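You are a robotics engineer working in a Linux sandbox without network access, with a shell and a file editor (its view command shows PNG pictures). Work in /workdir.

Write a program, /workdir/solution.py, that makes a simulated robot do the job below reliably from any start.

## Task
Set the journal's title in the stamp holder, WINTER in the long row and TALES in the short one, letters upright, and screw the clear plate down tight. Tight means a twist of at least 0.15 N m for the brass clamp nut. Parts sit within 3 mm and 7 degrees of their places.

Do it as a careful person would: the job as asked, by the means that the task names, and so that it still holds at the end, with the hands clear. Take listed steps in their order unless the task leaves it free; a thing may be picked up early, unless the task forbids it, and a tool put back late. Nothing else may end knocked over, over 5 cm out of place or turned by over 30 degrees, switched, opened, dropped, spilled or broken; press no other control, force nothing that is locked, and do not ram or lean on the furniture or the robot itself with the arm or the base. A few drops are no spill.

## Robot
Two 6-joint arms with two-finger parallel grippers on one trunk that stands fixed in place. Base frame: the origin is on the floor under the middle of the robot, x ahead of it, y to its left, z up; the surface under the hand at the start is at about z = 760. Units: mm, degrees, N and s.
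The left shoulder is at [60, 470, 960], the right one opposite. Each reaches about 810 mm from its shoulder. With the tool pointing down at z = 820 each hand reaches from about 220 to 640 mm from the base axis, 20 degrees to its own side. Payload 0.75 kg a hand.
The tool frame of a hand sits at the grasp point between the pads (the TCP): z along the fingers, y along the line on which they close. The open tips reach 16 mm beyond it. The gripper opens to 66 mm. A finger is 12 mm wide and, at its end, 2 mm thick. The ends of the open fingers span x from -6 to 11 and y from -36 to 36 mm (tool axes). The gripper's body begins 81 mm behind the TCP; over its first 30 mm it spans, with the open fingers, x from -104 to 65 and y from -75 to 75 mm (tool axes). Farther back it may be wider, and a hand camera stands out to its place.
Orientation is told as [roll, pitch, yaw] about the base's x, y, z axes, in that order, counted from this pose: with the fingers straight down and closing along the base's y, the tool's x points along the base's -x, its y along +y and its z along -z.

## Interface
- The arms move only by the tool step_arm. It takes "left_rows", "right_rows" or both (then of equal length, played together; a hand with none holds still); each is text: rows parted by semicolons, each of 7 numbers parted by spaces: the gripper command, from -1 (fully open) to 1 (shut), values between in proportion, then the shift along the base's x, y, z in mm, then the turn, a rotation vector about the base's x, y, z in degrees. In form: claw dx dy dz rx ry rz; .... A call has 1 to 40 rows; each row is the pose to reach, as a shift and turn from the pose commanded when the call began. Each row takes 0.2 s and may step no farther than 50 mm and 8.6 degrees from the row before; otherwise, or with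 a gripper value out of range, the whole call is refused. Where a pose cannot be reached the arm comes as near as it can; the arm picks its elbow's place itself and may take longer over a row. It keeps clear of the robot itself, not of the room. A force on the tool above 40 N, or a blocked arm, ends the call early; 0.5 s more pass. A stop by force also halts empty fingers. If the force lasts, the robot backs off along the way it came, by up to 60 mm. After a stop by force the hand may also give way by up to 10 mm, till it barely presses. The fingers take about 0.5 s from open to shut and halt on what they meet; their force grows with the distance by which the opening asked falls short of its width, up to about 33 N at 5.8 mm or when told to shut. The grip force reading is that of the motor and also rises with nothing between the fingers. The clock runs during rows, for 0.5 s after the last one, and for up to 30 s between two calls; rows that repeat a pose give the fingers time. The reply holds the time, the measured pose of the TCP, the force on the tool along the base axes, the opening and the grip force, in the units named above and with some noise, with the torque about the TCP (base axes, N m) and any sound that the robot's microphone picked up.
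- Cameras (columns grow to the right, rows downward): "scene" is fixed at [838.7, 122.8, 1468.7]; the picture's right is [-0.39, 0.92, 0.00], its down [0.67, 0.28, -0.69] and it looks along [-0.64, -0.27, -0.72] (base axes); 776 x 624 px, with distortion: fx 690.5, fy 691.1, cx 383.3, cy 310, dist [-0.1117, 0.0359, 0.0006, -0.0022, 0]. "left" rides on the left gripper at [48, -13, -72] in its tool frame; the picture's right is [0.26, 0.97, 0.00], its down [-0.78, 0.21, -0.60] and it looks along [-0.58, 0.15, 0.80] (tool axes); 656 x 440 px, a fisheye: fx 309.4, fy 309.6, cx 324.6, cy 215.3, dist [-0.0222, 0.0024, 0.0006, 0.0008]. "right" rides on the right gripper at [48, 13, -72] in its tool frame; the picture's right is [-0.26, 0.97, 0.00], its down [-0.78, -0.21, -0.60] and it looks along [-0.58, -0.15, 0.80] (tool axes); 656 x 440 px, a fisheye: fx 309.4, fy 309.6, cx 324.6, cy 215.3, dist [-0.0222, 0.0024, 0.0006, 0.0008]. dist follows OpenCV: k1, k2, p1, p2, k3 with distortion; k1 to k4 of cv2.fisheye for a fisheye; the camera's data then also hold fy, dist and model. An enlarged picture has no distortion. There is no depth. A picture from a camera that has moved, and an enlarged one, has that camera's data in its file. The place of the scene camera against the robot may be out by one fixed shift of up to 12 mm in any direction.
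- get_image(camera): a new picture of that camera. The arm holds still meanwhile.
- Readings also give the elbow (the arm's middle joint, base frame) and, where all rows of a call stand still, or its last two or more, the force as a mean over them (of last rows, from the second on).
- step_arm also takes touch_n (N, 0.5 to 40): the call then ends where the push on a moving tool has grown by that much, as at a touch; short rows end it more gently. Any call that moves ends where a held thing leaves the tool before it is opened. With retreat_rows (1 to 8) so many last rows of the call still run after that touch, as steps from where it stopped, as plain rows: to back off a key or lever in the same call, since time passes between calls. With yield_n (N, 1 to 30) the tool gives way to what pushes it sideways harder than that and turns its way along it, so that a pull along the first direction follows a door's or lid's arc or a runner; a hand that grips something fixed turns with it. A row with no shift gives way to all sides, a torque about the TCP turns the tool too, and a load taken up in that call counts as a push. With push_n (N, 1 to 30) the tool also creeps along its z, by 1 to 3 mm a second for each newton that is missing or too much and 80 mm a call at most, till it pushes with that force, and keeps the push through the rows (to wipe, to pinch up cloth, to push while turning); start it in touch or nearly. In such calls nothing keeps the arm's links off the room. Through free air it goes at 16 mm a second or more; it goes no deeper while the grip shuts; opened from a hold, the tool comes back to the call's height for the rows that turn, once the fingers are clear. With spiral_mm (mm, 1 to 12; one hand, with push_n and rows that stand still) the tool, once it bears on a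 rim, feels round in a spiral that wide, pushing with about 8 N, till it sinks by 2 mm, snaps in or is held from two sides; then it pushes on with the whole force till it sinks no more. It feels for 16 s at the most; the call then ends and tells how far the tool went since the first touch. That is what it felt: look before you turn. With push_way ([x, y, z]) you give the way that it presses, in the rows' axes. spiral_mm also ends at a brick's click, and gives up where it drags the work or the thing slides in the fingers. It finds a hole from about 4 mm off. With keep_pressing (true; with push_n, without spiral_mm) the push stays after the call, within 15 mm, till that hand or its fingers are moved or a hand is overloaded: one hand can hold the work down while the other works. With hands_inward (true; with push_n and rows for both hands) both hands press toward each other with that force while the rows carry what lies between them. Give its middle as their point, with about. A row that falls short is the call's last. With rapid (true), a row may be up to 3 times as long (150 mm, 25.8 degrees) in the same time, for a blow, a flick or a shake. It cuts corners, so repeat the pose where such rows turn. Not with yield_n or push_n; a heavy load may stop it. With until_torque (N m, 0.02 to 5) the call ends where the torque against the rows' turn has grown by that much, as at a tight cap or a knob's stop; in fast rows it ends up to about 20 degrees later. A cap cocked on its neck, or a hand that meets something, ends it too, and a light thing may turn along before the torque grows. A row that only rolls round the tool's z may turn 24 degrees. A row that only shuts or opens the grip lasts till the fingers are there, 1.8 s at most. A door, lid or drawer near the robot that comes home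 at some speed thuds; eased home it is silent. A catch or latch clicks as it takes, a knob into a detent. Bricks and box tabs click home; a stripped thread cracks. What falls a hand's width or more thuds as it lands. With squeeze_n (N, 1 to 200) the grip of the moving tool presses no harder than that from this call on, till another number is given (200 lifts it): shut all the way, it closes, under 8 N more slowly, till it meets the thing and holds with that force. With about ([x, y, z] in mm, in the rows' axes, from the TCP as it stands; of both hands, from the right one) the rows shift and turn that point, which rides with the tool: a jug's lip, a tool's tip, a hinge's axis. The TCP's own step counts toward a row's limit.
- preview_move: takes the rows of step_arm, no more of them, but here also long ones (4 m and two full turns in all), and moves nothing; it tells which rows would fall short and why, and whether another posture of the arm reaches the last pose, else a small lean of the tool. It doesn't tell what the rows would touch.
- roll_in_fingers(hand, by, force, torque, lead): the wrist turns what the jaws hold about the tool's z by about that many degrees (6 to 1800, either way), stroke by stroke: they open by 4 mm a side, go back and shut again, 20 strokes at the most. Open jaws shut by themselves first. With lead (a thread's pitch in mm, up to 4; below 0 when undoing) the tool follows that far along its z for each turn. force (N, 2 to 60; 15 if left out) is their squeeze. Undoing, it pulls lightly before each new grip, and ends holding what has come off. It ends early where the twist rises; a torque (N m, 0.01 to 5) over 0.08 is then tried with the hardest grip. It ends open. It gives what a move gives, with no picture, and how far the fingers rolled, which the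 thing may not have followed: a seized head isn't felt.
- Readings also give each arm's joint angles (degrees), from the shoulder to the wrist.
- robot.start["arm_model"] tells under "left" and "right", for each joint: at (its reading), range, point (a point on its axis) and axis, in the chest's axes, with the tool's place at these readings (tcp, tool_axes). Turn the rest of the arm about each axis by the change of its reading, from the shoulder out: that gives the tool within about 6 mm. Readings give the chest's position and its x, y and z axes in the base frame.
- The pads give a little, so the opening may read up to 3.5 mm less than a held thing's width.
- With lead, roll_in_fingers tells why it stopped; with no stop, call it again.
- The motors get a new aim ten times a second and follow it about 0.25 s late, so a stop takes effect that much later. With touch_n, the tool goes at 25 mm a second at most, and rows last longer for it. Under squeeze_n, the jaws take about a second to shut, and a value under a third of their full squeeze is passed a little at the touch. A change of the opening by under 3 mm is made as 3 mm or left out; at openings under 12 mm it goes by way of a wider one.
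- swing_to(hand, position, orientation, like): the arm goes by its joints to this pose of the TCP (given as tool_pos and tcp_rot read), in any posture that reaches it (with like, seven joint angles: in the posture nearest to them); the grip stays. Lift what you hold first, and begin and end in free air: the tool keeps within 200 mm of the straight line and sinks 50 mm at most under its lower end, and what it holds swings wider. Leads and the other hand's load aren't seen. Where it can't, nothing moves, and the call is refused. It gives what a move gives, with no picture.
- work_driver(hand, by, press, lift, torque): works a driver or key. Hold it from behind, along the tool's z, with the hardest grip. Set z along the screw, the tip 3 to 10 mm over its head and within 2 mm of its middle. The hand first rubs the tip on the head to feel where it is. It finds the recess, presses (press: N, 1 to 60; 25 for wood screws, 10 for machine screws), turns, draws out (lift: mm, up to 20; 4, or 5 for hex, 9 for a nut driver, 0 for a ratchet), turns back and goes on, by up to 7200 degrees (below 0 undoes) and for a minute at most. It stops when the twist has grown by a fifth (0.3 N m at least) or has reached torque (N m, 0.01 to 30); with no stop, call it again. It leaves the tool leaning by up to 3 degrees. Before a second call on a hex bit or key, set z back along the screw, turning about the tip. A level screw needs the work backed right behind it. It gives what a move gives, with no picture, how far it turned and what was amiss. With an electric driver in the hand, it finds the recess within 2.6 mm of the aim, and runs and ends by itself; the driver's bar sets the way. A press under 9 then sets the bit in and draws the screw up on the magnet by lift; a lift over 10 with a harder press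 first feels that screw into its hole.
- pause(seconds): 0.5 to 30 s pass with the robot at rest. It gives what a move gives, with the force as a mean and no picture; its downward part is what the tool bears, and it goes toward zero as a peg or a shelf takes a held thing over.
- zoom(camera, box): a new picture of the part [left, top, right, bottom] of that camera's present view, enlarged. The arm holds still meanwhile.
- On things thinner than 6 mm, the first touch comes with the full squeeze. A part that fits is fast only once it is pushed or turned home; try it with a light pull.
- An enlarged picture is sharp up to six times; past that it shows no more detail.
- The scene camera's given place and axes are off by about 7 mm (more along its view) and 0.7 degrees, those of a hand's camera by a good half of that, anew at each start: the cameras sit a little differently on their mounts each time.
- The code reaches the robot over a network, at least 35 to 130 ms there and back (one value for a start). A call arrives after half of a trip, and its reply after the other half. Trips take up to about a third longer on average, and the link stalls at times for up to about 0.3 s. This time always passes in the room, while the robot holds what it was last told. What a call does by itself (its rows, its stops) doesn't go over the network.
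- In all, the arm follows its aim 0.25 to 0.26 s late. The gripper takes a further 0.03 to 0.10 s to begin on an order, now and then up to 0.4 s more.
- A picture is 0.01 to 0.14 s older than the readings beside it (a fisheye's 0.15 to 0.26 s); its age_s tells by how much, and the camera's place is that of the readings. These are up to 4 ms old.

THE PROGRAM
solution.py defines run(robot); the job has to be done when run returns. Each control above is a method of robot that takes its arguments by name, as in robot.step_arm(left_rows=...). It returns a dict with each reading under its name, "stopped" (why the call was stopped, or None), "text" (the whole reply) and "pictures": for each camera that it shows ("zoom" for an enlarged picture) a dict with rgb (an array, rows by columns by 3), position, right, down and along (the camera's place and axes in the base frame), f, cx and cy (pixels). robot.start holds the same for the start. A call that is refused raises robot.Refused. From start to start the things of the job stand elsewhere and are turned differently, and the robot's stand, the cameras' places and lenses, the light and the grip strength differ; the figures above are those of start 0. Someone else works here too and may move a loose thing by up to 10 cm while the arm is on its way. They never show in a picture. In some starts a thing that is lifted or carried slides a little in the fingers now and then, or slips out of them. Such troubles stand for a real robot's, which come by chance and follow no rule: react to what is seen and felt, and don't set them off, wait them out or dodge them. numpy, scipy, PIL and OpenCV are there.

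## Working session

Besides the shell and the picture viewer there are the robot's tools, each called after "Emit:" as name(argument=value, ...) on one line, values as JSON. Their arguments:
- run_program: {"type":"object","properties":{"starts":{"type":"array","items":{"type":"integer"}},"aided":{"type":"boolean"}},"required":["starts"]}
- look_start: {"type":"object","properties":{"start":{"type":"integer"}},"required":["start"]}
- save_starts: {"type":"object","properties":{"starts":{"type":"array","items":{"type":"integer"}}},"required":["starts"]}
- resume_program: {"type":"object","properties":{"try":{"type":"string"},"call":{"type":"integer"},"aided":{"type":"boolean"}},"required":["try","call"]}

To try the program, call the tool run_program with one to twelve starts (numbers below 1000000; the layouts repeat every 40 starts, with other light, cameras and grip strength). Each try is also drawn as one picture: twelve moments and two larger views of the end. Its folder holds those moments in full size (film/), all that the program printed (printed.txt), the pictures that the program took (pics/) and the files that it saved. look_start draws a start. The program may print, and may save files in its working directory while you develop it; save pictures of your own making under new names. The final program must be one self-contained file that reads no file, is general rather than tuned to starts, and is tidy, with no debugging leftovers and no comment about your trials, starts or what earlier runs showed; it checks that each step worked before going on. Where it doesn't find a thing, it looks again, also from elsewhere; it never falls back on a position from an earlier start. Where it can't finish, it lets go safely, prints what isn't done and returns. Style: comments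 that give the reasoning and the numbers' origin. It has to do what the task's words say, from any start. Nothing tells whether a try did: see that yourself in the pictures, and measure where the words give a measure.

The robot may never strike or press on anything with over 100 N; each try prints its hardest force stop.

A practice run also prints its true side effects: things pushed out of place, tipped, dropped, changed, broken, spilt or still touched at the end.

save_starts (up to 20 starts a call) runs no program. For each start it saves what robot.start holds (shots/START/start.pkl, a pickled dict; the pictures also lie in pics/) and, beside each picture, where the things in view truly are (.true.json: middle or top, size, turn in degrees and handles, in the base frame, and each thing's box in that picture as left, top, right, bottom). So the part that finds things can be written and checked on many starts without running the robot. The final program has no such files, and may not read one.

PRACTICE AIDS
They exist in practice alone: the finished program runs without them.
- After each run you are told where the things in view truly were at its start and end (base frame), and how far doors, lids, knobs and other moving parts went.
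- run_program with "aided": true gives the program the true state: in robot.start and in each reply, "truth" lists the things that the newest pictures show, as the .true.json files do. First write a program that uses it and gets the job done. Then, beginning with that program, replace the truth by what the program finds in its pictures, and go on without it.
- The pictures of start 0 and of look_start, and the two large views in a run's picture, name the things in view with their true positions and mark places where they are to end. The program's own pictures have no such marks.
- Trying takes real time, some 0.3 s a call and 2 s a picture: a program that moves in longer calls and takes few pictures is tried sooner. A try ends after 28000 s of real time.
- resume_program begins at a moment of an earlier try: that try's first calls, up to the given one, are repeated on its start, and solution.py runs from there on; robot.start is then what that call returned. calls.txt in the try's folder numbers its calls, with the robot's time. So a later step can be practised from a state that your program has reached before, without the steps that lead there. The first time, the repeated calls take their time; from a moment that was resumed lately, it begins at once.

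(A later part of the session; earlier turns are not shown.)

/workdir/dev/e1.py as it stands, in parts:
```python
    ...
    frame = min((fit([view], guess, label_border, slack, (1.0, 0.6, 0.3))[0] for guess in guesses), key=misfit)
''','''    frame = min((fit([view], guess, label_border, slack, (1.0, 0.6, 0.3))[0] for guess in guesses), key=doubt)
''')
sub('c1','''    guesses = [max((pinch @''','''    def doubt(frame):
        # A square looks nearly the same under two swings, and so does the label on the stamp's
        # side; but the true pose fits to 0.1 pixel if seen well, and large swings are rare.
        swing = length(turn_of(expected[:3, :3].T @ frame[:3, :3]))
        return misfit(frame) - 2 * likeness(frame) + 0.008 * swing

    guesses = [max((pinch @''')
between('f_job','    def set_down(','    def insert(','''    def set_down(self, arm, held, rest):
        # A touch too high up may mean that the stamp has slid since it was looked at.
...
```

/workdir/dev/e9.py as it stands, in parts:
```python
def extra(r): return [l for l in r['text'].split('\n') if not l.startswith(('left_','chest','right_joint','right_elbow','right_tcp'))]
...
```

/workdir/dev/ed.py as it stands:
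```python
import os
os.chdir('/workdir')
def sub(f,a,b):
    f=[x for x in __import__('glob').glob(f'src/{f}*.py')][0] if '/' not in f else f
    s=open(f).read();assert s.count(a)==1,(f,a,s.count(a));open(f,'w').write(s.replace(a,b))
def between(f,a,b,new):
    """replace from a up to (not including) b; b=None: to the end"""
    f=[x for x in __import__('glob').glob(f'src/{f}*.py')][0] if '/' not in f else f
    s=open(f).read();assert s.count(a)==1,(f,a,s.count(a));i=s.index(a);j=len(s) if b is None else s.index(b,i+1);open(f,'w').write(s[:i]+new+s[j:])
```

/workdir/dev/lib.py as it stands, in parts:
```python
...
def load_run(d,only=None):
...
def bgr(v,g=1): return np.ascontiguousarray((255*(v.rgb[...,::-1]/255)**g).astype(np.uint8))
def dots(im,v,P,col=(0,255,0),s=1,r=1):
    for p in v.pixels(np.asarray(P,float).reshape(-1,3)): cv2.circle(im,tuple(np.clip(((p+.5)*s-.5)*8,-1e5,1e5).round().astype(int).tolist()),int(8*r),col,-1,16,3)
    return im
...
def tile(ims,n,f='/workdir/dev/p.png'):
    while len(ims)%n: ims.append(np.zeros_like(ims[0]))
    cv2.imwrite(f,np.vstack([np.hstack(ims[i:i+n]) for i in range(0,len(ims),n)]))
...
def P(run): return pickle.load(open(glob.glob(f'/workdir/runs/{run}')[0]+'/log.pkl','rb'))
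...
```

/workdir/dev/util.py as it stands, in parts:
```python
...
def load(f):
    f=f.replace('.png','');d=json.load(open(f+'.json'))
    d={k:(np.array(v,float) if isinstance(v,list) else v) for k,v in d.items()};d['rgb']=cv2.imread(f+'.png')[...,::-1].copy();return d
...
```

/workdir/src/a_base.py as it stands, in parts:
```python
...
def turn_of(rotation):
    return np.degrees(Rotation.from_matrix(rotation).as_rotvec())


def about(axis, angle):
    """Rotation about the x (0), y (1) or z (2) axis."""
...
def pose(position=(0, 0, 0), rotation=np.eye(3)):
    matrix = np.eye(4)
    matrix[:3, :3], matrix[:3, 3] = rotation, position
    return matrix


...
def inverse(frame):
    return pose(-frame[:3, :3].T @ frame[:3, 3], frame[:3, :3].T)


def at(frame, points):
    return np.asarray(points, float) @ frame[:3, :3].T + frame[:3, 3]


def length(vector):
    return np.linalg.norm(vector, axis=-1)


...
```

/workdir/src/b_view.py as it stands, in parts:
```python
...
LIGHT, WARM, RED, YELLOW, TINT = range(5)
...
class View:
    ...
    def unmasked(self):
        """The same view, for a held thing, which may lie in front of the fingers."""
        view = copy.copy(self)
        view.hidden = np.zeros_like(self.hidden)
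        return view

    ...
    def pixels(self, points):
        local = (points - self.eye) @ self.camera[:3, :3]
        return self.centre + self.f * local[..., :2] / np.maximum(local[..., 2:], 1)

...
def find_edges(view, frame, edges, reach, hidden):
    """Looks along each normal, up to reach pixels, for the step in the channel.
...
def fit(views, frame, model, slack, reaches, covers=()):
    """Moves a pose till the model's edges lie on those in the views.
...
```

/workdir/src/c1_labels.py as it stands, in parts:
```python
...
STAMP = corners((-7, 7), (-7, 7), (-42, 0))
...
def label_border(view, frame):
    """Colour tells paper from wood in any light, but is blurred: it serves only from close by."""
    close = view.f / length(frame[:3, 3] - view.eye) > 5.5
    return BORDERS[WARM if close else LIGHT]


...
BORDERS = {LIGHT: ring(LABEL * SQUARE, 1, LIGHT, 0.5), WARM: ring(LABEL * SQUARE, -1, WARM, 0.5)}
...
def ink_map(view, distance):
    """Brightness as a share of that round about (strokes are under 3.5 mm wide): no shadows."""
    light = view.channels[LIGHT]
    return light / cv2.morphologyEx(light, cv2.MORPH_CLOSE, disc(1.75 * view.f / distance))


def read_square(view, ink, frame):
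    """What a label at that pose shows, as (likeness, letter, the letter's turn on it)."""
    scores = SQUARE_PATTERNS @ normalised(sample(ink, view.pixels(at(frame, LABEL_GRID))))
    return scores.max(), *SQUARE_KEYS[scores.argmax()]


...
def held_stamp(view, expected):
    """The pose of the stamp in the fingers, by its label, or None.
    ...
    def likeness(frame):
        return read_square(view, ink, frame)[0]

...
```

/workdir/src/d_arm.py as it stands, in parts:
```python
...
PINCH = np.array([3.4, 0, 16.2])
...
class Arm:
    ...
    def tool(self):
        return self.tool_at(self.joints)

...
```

```bash
cd /workdir/dev; cat > t.py <<'E'
from lib import *
D,A,V=load_run('034_start178',lambda i,p:p['extra']['call'] in(135,307))
m=[l for l in D['log'] if l[1]=='move'][1];ims=[]
for v in V:
    exp=v.tool@inverse(m[5]);view=v.unmasked();ink=ink_map(view,length(exp[:3,3]-view.eye));pinch=v.tool@pose(PINCH)
    slack=np.r_[3,3,3,1+15*abs(view.tool[:3,1]@exp[:3,:3])]
    like=lambda f:read_square(view,ink,f)[0]
    def misfit(frame):
        edges=label_border(view,frame);targets,normals,weights,_=find_edges(view,frame,edges,3,view.hidden)
        misses=np.sum((targets-view.pixels(at(frame,edges[:,:3])))*normals,1);return np.mean(np.where(weights>0,np.minimum(abs(misses),1.5),1.5))
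    for sw in range(-18,19,9):
        g=max((pinch@pose((x,0,z),about(1,sw))@inverse(pinch)@exp for x in range(-9,10) for z in range(-9,13,3)),key=like)
        f=fit([view],g,label_border,slack,(1.,.6,.3))[0];print(sw,(inverse(v.tool)@g)[:3,3],'%.2f'%like(g),(inverse(v.tool)@f)[:3,3],turn_of(exp[:3,:3].T@f[:3,:3]),'%.2f %.2f'%(misfit(f),like(f)))
    f=held_stamp(v,exp);im=cv2.resize(bgr(v,.7),None,fx=2,fy=2,interpolation=cv2.INTER_CUBIC);dots(im,v,at(f,BORDERS[WARM][:,:3]),s=2,r=.8);dots(im,v,at(f,STAMP),(0,0,255),s=2,r=2)
    c=(2*v.pixels(f[None,:3,3])[0]).astype(int);ims.append(cv2.getRectSubPix(im,(520,420),(float(c[0]),float(c[1]))))
tile(ims,2)
E
python3 t.py | cut -c1-150
```

```text
-18 [-2.92  0.    3.22] 0.62 [ 1.29  0.78 -2.65] [-0.16  0.94  0.44] 0.33 0.90
-9 [-2.96  0.    3.27] 0.82 [ 0.88  0.77 -2.45] [-0.35  3.29 -0.11] 0.30 0.94
0 [-0.96  0.    0.64] 0.94 [-1.44 -0.22  1.08] [0.11 0.89 0.43] 0.17 0.96
9 [1.11 0.   7.32] 0.68 [ 0.82 -0.27  6.99] [ 0.01  8.17 -0.  ] 1.10 0.01
18 [0.32 0.   8.3 ] 0.76 [ 0.41 -0.45  8.31] [-0.02 14.23 -0.11] 1.32 0.77
-18 [-1.92  0.    6.22] 0.70 [ 2.27  0.95 -0.78] [-0.28 -3.47  1.06] 0.61 0.86
-9 [ 0.04 -0.    3.27] 0.86 [ 0.42 -0.04  2.83] [-0.36 -1.86  0.91] 0.31 0.88
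0 [-1.96  0.    6.64] 0.80 [ 2.25  0.92 -0.59] [-0.89  3.33  0.08] 0.28 0.94
9 [5.11 0.   7.32] 0.71 [ 5.11 -0.02  7.32] [-0.    8.89 -0.  ] 1.40 0.71
18 [3.32 0.   8.3 ] 0.84 [ 3.42 -0.08  8.35] [-0.02 14.86 -0.1 ] 1.34 0.75
```

View /workdir/dev/p.png

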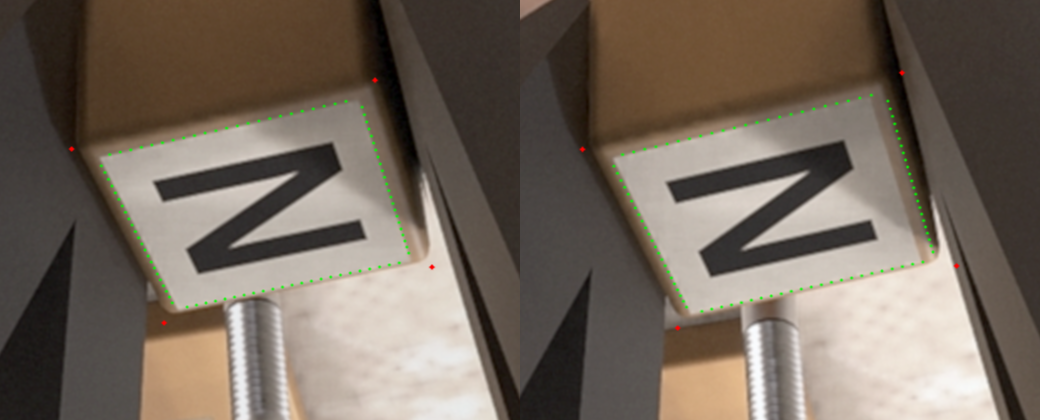

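```bash
cd /workdir/dev; cat > t.py <<'E'
from lib import *
R=[]
for run in sorted(os.path.basename(x) for x in glob.glob('../runs/031*')+glob.glob('../runs/034*')):
    D=P(run);m=None;o=[]
    for l in D['log']:
        if l[1]=='move': m=l
        if l[1]=='held':
            e=inverse(m[5]);d=l[2][:3,3]-e[:3,3];o.append(np.r_[d,length(turn_of(e[:3,:3].T@l[2][:3,:3]))]);R.append((run,l[0],e,o[-1]))
    o=np.array(o);print(run[4:],'med',np.median(o,0).round(1),'odd',[(r[1],r[3].round(1)) for r in R[-len(o):] if abs(r[3][1]-np.median(o[:,1]))>.45 or abs(r[3][2])>4 or abs(r[3][0])>4 or r[3][3]>5])
pickle.dump(R,open('held.pkl','wb'))
E
python3 t.py | sed 's/array//g; s/  */ /g' | cut -c1-260
```

```text
start129 med [-0. 0.1 -0.7 0.8] odd []
start130 med [0.5 0.1 0.3 0.6] odd []
start142 med [-0.3 0.1 0.4 0.6] odd []
start146 med [ 0.3 -0. 0.9 0.7] odd []
start147 med [ 0. -0. -0. 0.5] odd []
start148 med [ 0.4 0.1 -0.4 1.1] odd []
start153 med [-0.4 0.1 -0.1 0.9] odd [(222, ([ 4. , 0.2, -0. , 0.2]))]
start155 med [ 0.5 0.1 -0.3 0.8] odd [(289, ([ 2.7, 0.1, -4. , 0.7]))]
start161 med [-0.5 0.3 0.7 0.9] odd []
start162 med [-0.2 -0.2 0.2 0.8] odd []
start164 med [ 0.1 -0.1 0.1 0.7] odd [(319, ([ 1. , -0.1, -4.1, 0.9]))]
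start166 med [-0.4 -0.2 -0.4 0.9] odd []
start168 med [-0. -0.1 -1. 0.8] odd []
start171 med [0.2 0.1 0.2 0.6] odd []
start172 med [ 0.2 -0.1 -1. 0.7] odd []
start173 med [-0.1 -0.2 0.1 0.7] odd []
start174 med [ 0.2 -0.1 -0.2 0.5] odd []
start178 med [ 0.1 -0. -0.9 0.9] odd [(135, ([ 0.9, 0.8, -6.1, 3.4])), (151, ([ 1.1, 1. , -6.4, 2.8])), (166, ([ 1.1, 1. , -6.4, 2.7])), (181, ([ 1. , 1. , -6.4, 2.7]))]
start180 med [-0.4 -0.2 -0.6 0.6] odd [(133, ([ 3.6, -0.2, -4.9, 0.2]))]
start185 med [ 0.4 -0.2 -1.6 0.5] odd []
```

```bash
cd /workdir/dev; python3 - <<'E'
from ed import *
sub('c1','''        # side; but the true pose fits to 0.1 pixel if seen well, and large swings are rare.
        swing = length(turn_of(expected[:3, :3].T @ frame[:3, :3]))
        return misfit(frame) - 2 * likeness(frame) + 0.008 * swing
''','''        # side; but the true pose fits to 0.1 pixel if seen well, and large swings are rare.
        # In glare the wood's edge may pass for the label's, which puts it 1 mm into a pad.
        swing = length(turn_of(expected[:3, :3].T @ frame[:3, :3]))
        aside = abs(at(inverse(pinch), frame[:3, 3] - expected[:3, 3] + pinch[:3, 3])[1])
        return misfit(frame) - 2 * likeness(frame) + 0.008 * swing + 0.4 * aside
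''')
sub('c1','''        aside = abs(at(inverse(pinch), frame[:3, 3] - expected[:3, 3] + pinch[:3, 3])[1])
''','''        aside = abs(pinch[:3, 1] @ (frame[:3, 3] - pinch[:3, 3]))
''')
sub('c1','''    frame = min((fit([view], guess, label_border, slack, (1.0, 0.6, 0.3))[0] for guess in guesses), key=doubt)
''','''    frame = min((fit([view], guess, label_border, slack, (1.0, 0.6, 0.3))[0] for guess in [expected] + guesses),
                key=doubt)
''')
E
cat > t.py <<'E'
from lib import *
R=pickle.load(open('held.pkl','rb'));n=0
for run in sorted({r[0] for r in R})[::-1][:12]:
    Q={r[1]:r for r in R if r[0]==run};D,A,V=load_run(run,lambda i,p:p['extra']['call'] in Q)
    for v in V:
        _,c,e,o=Q[v.extra['call']];f=held_stamp(v,v.tool@e);n+=1
        if f is None: print(run,c,None);continue
        f=inverse(v.tool)@f;d=f[:3,3]-e[:3,3]
        if length(d-o[:3])>.8: print(run,c,o,d,length(turn_of(e[:3,:3].T@f[:3,:3])).round(1))
print(n)
E
python3 t.py
```

```text
034_start178 135 [ 0.87  0.77 -6.12  3.36] [-1.48 -0.22 -2.57] 1.0
034_start178 151 [ 1.07  0.98 -6.45  2.84] [-1.3  -0.01 -2.85] 0.7
034_start178 166 [ 1.06  0.99 -6.42  2.72] [-1.3   0.   -2.85] 0.7
034_start178 181 [ 1.04  0.97 -6.39  2.71] [-1.31 -0.03 -2.83] 0.7
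139
```

```bash
cd /workdir; ls; wc -l src/*.py; ls dev; cat dev/build.py dev/names.py
```

```text
dev
pics
runs
shots
solution.py
src
start0
   97 src/a_base.py
  236 src/b_view.py
  206 src/c1_labels.py
  124 src/c2_holder.py
  100 src/c3_parts.py
  385 src/d_arm.py
  145 src/e_plan.py
  587 src/f_job.py
 1880 total
arm.pkl
base.py
build.py
e1.py
e10.py
e11.py
e2.py
e3.py
e4.py
e5.py
e6.py
e7.py
e8.py
e9.py
ed.py
f_job_old.py
full.py
glyph.pkl
h.py
h2.pkl
h3.pkl
h4.pkl
held.pkl
hold.pkl
kin0.py
lab.pkl
lab.py
lib.py
m0.png
m1.png
m2.png
m3.png
mont.py
names.py
p.png
p1.png
patch.pkl
plot.py
res.py
survey.py
t.py
t2.py
t3.py
t_a.py
t_a2.py
t_arm.py
t_b.py
t_bundle.py
t_c.py
t_c3.py
t_c4.py
t_c5.py
t_cal1.py
t_cal2.py
t_f1.py
t_f2.py
t_fr.py
t_glyph0.py
t_glyph1.py
t_h2.py
t_h3.py
t_h4.py
t_hf.py
t_hl.py
t_holder.py
t_id.py
t_id2.py
t_ih.py
t_ih2.py
t_ih3.py
t_lab.py
t_ly.py
t_n.py
t_pa.py
t_pl.py
t_plan.py
t_scale.py
t_scat.py
t_st.py
t_tq.py
util.py
vis.py
import sys,re
out=[]
for f in sys.argv[1:]:
    out.append(re.sub(r'^from (vis|lab|kin0|geo|see|arm|parts|job) import \*\n','',open(f).read(),flags=re.M))
open('/workdir/solution.py','w').write('\n'.join(out))
import ast,builtins,sys,symtable
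src=open(sys.argv[1] if len(sys.argv)>1 else '/workdir/solution.py').read();top=symtable.symtable(src,'s','exec');G={s.get_name() for s in top.get_symbols() if s.is_assigned() or s.is_imported() or s.is_namespace()};used=set()
def walk(t):
    for s in t.get_symbols():
        if s.is_referenced() and (t is top or s.is_global()):
            used.add(s.get_name())
            if s.get_name() not in G and not hasattr(builtins,s.get_name()): print('undefined',t.get_name(),s.get_name())
    for c in t.get_children(): walk(c)
walk(top);print('unused',G-used)
T=ast.parse(src);attrs={n.attr for n in ast.walk(T) if isinstance(n,ast.Attribute)}
print('unused methods',[f.name for c in T.body if isinstance(c,ast.ClassDef) for f in c.body if isinstance(f,ast.FunctionDef) and f.name not in attrs and not f.name.startswith('__')])
```

```bash
cd /workdir/src; cat a_base.py b_view.py
```

```text
"""Set WINTER / TALES in the stamp holder and screw the clear plate down.

The arms' readings are out by several degrees, so both arms first calibrate
themselves on pictures of the table. From then on everything is measured with
the hand cameras, right before it is touched. Lengths are in mm, angles in
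degrees, and a pose is a 4 x 4 matrix in the base frame.
"""
import contextlib
import copy
import functools
import itertools

import cv2
import numpy as np
from scipy.optimize import least_squares
from scipy.spatial.transform import Rotation

TABLE = 760.0                       # height of the table, from the task


class Trouble(Exception):
    """A step did not work out; the message says what was seen or felt."""


# ---------------------------------------------------------------- geometry

def turn(vector):
    return Rotation.from_rotvec(np.radians(vector)).as_matrix()


def turn_of(rotation):
    return np.degrees(Rotation.from_matrix(rotation).as_rotvec())


def about(axis, angle):
    """Rotation about the x (0), y (1) or z (2) axis."""
    i, j = (axis + 1) % 3, (axis + 2) % 3
    rotation = np.eye(3)
    rotation[i, i] = rotation[j, j] = np.cos(np.radians(angle))
    rotation[j, i] = np.sin(np.radians(angle))
    rotation[i, j] = -rotation[j, i]
    return rotation


def pose(position=(0, 0, 0), rotation=np.eye(3)):
    matrix = np.eye(4)
    matrix[:3, :3], matrix[:3, 3] = rotation, position
    return matrix


def flat(x, y, z, yaw):
    return pose((x, y, z), about(2, yaw))


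def raised(frame, height):
    return pose((0, 0, height)) @ frame


def inverse(frame):
    return pose(-frame[:3, :3].T @ frame[:3, 3], frame[:3, :3].T)


def at(frame, points):
    return np.asarray(points, float) @ frame[:3, :3].T + frame[:3, 3]


def length(vector):
    return np.linalg.norm(vector, axis=-1)


def unit(vector):
    return vector / (length(vector)[..., None] + 1e-12)


def angle_of(y, x):
    return np.degrees(np.arctan2(y, x))


def arc_of(cosine):
    return np.degrees(np.arccos(np.clip(cosine, -1, 1)))


def yaw_of(frame):
    return angle_of(frame[1, 0], frame[0, 0])


def wrapped(angle, period=360):
    return (angle + period / 2) % period - period / 2


def apart(a, b):
    """Distance of two poses, as seen from above."""
    return length(a[:2, 3] - b[:2, 3])


def corners(xs, ys, zs):
    return np.array(list(itertools.product(xs, ys, zs)), float)
# ---------------------------------------------------------------- pictures

# Channels of a picture. The colour ones are log ratios, so that shadows and
# exposure drop out and a colour cast is a mere offset. Against the table, wood
# reads 0.5 in WARM, the stamps' rubber 0.8 in RED and brass 0.3 in YELLOW. TINT is
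# RED smoothed and amplified, so that the clear plate takes 0.3 and more off it.
LIGHT, WARM, RED, YELLOW, TINT = range(5)


def sample(image, pixels, outside=0):
    grid = pixels.reshape(-1, pixels.shape[-2], 2).astype(np.float32)
    values = cv2.remap(image, grid, None, cv2.INTER_LINEAR,
                       borderMode=cv2.BORDER_CONSTANT, borderValue=outside)
    return values.reshape(pixels.shape[:-1])


def disc(radius):
    return cv2.getStructuringElement(cv2.MORPH_ELLIPSE, (2 * int(radius) + 1,) * 2)


@functools.lru_cache(maxsize=4)
def channels_of(view):
    # The offset of 12 grey levels keeps grain in dark parts out of the ratios.
    r, g, b = cv2.split(cv2.GaussianBlur(view.rgb.astype(np.float32), (0, 0), 0.8) + 12)
    warm, red = np.log(r / b), np.log(r / g)
    # Wood is 2.2 times as WARM as it is RED, so it drops out of YELLOW.
    return (r + g + b) / 3, warm, red, warm - 2.2 * red, 4 * cv2.GaussianBlur(red, (0, 0), 2)


class View:
    """An enlarged (so undistorted) hand picture and the place of its camera."""

    channels = property(channels_of)

    def __init__(self, picture, arm):
        self.rgb, self.f = picture["rgb"], picture["f"]
        self.centre = np.array([picture["cx"], picture["cy"]])
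        self.arm, self.joints, self.width = arm, arm.joints, arm.width
        self.place()

    def place(self, tool=None):
        """Takes the camera's place from the arm's present calibration."""
        self.tool = self.arm.tool_at(self.joints) if tool is None else tool
        self.camera = self.tool @ self.arm.mount
        self.eye = self.camera[:3, 3]
        self.hidden = self.mask([at(self.tool, part) for part in finger_hulls(self.width)], 3)

    def unmasked(self):
        """The same view, for a held thing, which may lie in front of the fingers."""
        view = copy.copy(self)
        view.hidden = np.zeros_like(self.hidden)
        return view

    def depth(self, points):
        return (points - self.eye) @ self.camera[:3, 2]

    def pixels(self, points):
        local = (points - self.eye) @ self.camera[:3, :3]
        return self.centre + self.f * local[..., :2] / np.maximum(local[..., 2:], 1)

    def rays(self, pixels):
        """Lines of sight in the camera's own axes."""
        slope = (np.asarray(pixels, float) - self.centre) / self.f
        return np.concatenate([slope, np.ones_like(slope[..., :1])], -1)

    def on_level(self, pixels, height):
        return meet_level(self.camera, self.rays(pixels), height)

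    def shows(self, points):
        return sample(self.hidden, self.pixels(points), 1) == 0

    def values(self, channel, points):
        return sample(self.channels[channel], self.pixels(points))

    def blobs(self, mask, least):
        """The pixels (column, row) of each connected part of a mask outside the fingers."""
        _, parts, stats, _ = cv2.connectedComponentsWithStats(np.uint8(mask & (self.hidden == 0)))
        return [np.argwhere(parts[y:y + h, x:x + w] == part)[:, ::-1] + (x, y)
                for part, (x, y, w, h, area) in enumerate(stats) if part and area >= least]

    def mask(self, bodies, grow=0):
        """The pixels covered by convex bodies, each given by its corners."""
        mask = np.zeros(self.rgb.shape[:2], np.uint8)
        for points in bodies:
            sixteenths = np.clip(self.pixels(points) * 16, -2e5, 2e5).round().astype(np.int32)
            cv2.fillConvexPoly(mask, cv2.convexHull(sixteenths), 1, cv2.LINE_8, 4)
        return cv2.dilate(mask, disc(grow))


def meet_level(camera, rays, height):
    rays = rays @ camera[:3, :3].T
    return camera[:3, 3] + rays * (height - camera[2, 3]) / np.minimum(rays[..., 2:], -0.05)


def level_grid(middle, half, step, height):
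    """Points of a level square; x runs along the columns and y along the rows."""
    steps = np.arange(-half, half + step / 2, step)
    return np.stack(np.broadcast_arrays(middle[0] + steps, middle[1] + steps[:, None], height), -1)


# An edge model is a table of sample points on an object. Its columns: the point,
# the edge's direction, the side on which the channel is higher (zeros: either
# side), the channel.

def edge(start, end, higher, channel, step=1.5, trim=1.0):
    start, end = np.asarray(start, float), np.asarray(end, float)
    span, along = length(end - start), unit(end - start)
    count = int(max(0, span - 2 * trim) / step) + 1
    stations = np.linspace(trim, span - trim, count) if count > 1 else np.array([span / 2])
    return np.c_[start + stations[:, None] * along, np.tile(np.r_[along, higher, channel], (count, 1))]


def outline(view, frame, body, channel, sign=1, step=1.5):
    """The silhouette of a convex body; sign tells if the channel is higher inside."""
    hull = cv2.convexHull(view.pixels(at(frame, body)).astype(np.float32), returnPoints=False)[:, 0]
    eye, rows = at(inverse(frame), view.eye), []
    for a, b in zip(body[hull], body[np.roll(hull, 1)]):
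        inward = unit(np.cross(a - eye, b - eye))
        inward *= np.sign(inward @ (body.mean(0) - eye))
        rows.append(edge(a, b, sign * inward, channel, step, trim=min(1, length(a - b) / 2)))
    return np.vstack(rows)


def project_edges(view, frame, edges):
    """Pixels of the sample points, and their normals toward the higher side."""
    pixels = view.pixels(at(frame, edges[:, :3]))
    along, higher = (view.pixels(at(frame, edges[:, :3] + 0.1 * edges[:, i:i + 3])) - pixels
                     for i in (3, 6))
    normals = unit(along)[:, ::-1] * (1, -1)
    return pixels, normals * np.where(np.sum(higher * normals, 1) < 0, -1, 1)[:, None]


def find_edges(view, frame, edges, reach, hidden):
    """Looks along each normal, up to reach pixels, for the step in the channel.

    Returns the steps' pixels, the normals, weights (0 where there is no step),
    and which points are in view at all.
    """
    pixels, normals = project_edges(view, frame, edges)
    shifts = np.arange(-reach - 2, reach + 3)
    across = pixels[:, None] + normals[:, None] * shifts[:, None]
    profiles = np.zeros(across.shape[:2], np.float32)
    for channel in np.unique(edges[:, 9]).astype(int):
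        rows = edges[:, 9] == channel
        beside = 1.5 * normals[rows, None, ::-1] * (1, -1)
        values = sum(sample(view.channels[channel], across[rows] + k * beside) for k in (-1, 0, 1)) / 3
        profiles[rows] = values / (values.mean(1, keepdims=True) + 1) if channel == LIGHT else values
    slopes = profiles[:, 2:] - profiles[:, :-2]
    slopes = np.where(edges[:, 6:9].any(1)[:, None], slopes, abs(slopes))
    blind = cv2.dilate(sample(hidden, across, 1), np.ones((1, 5), np.uint8))[:, 2:-2] > 0
    before, middle, after = slopes[:, :-2], slopes[:, 1:-1], slopes[:, 2:]
    # 0.04 is about three times the grain's share in a slope.
    peaks = (middle >= before) & (middle > after) & (middle > 0.04) & ~blind
    merit = peaks * np.sqrt(abs(middle)) * np.exp(-0.7 * (shifts[2:-2] / reach) ** 2)
    best = np.arange(len(edges)), merit.argmax(1)
    a, b, c = before[best], middle[best], after[best]
    shift = best[1] - reach + peaks[best] * 0.5 * (a - c) / np.minimum(a - 2 * b + c, -1e-6)
    seen = ~blind[:, reach] & (view.depth(at(frame, edges[:, :3])) > 15)
    return pixels + normals * shift[:, None], normals, seen * peaks[best] * np.clip(b / 0.16, 0, 1), seen


def fit(views, frame, model, slack, reaches, covers=()):
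    """Moves a pose till the model's edges lie on those in the views.

    model(view, pose) gives the edges, slack how far each of the three shifts and
    three turns (object axes) may be expected to go, reaches the search ranges in
    mm, one per round, and covers any bodies that hide part of the object.
    Returns the pose, the share of edge points that fit, and their number.
    """
    start, stiffness = frame, 1 / np.square(slack)
    hiddens = [view.hidden | view.mask(covers, 2) for view in views]
    for reach in reaches:
        sightings = []
        for view, hidden in zip(views, hiddens):
            edges = model(view, frame)
            pixels = max(2, round(reach * view.f / length(frame[:3, 3] - view.eye)))
            sightings.append((view, edges[:, :3], pixels, *find_edges(view, frame, edges, pixels, hidden)))
        for iteration in range(4):
            back = inverse(frame) @ start
            matrix, pull = np.diag(stiffness), stiffness * np.r_[back[:3, 3], turn_of(back[:3, :3])]
            fitting = visible = 0
            for view, points, pixels, targets, normals, weights, seen in sightings:
                local = at(inverse(view.camera) @ frame, points)
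                misses = np.sum((targets - view.pixels(at(frame, points))) * normals, 1)
                slopes = np.c_[normals, -np.sum(normals * local[:, :2], 1) / local[:, 2]]
                slopes = slopes * view.f / local[:, 2:] @ view.camera[:3, :3].T @ frame[:3, :3]
                slopes = np.c_[slopes, np.radians(np.cross(points, slopes))]
                trust = 0.5 * weights / (1 + (misses / max(0.7, pixels / (2 + iteration))) ** 2) ** 2
                matrix, pull = matrix + slopes.T * trust @ slopes, pull + slopes.T @ (trust * misses)
                fitting, visible = fitting + np.sum((weights > 0) & (abs(misses) < 1.6)), visible + seen.sum()
            change = np.linalg.solve(matrix, pull)
            frame = frame @ pose(change[:3], turn(change[3:]))
    return frame, fitting / max(visible, 1), fitting


def plan_view(views, middle, half, step, height):
    """The views merged into one picture from above, of things at that height.

    Returns its grid of points, its LIGHT, WARM and RED (0 on the table),
    and where anything was seen. The steepest view of a spot counts most.
    """
    grid = level_grid(middle, half, step, height)
    maps, weights = np.zeros((3, *grid.shape[:2])), np.zeros(grid.shape[:2])
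    for view in views:
        weight = view.shows(grid) * (view.depth(grid) > 15) * unit(view.eye - grid)[..., 2] ** 20
        light = np.log(np.maximum(view.values(LIGHT, grid), 12) / np.percentile(view.channels[LIGHT], 80))
        maps += weight * np.array([light] + [view.values(channel, grid) - view.arm.cast[channel]
                                             for channel in (WARM, RED)])
        weights += weight
    return grid, (maps / np.maximum(weights, 1e-12)).astype(np.float32), weights > 1e-4


def best_match(grid, maps, pattern, half, yaws, method=cv2.TM_CCOEFF_NORMED):
    """Where a pattern correlates best with maps from above, as (pose, correlation).

    pattern(x, y) gives one array per map, for points up to half from its middle.
    """
    step = grid[0, 1, 0] - grid[0, 0, 0]
    margin = round(half / step)
    patch = level_grid((0, 0), margin * step, step, 0.0)
    padded = [np.pad(values, margin) for values in maps]
    # A faint chequer gives blank parts a defined (and low) correlation.
    padded = [np.float32(values + 0.02 * (np.indices(values.shape).sum(0) % 2)) for values in padded]
    best = None, -1
    for yaw in yaws:
        x, y, _ = np.moveaxis(patch @ about(2, yaw), -1, 0)
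        scores = np.mean([cv2.matchTemplate(values, np.float32(template), method)
                          for values, template in zip(padded, pattern(x, y))], 0)
        place = np.unravel_index(scores.argmax(), scores.shape)
        if scores[place] > best[1]:
            best = flat(*grid[place], yaw), scores[place]
    return best


def within(x, y, half_x, half_y):
    return (abs(x) < half_x) & (abs(y) < half_y)
```

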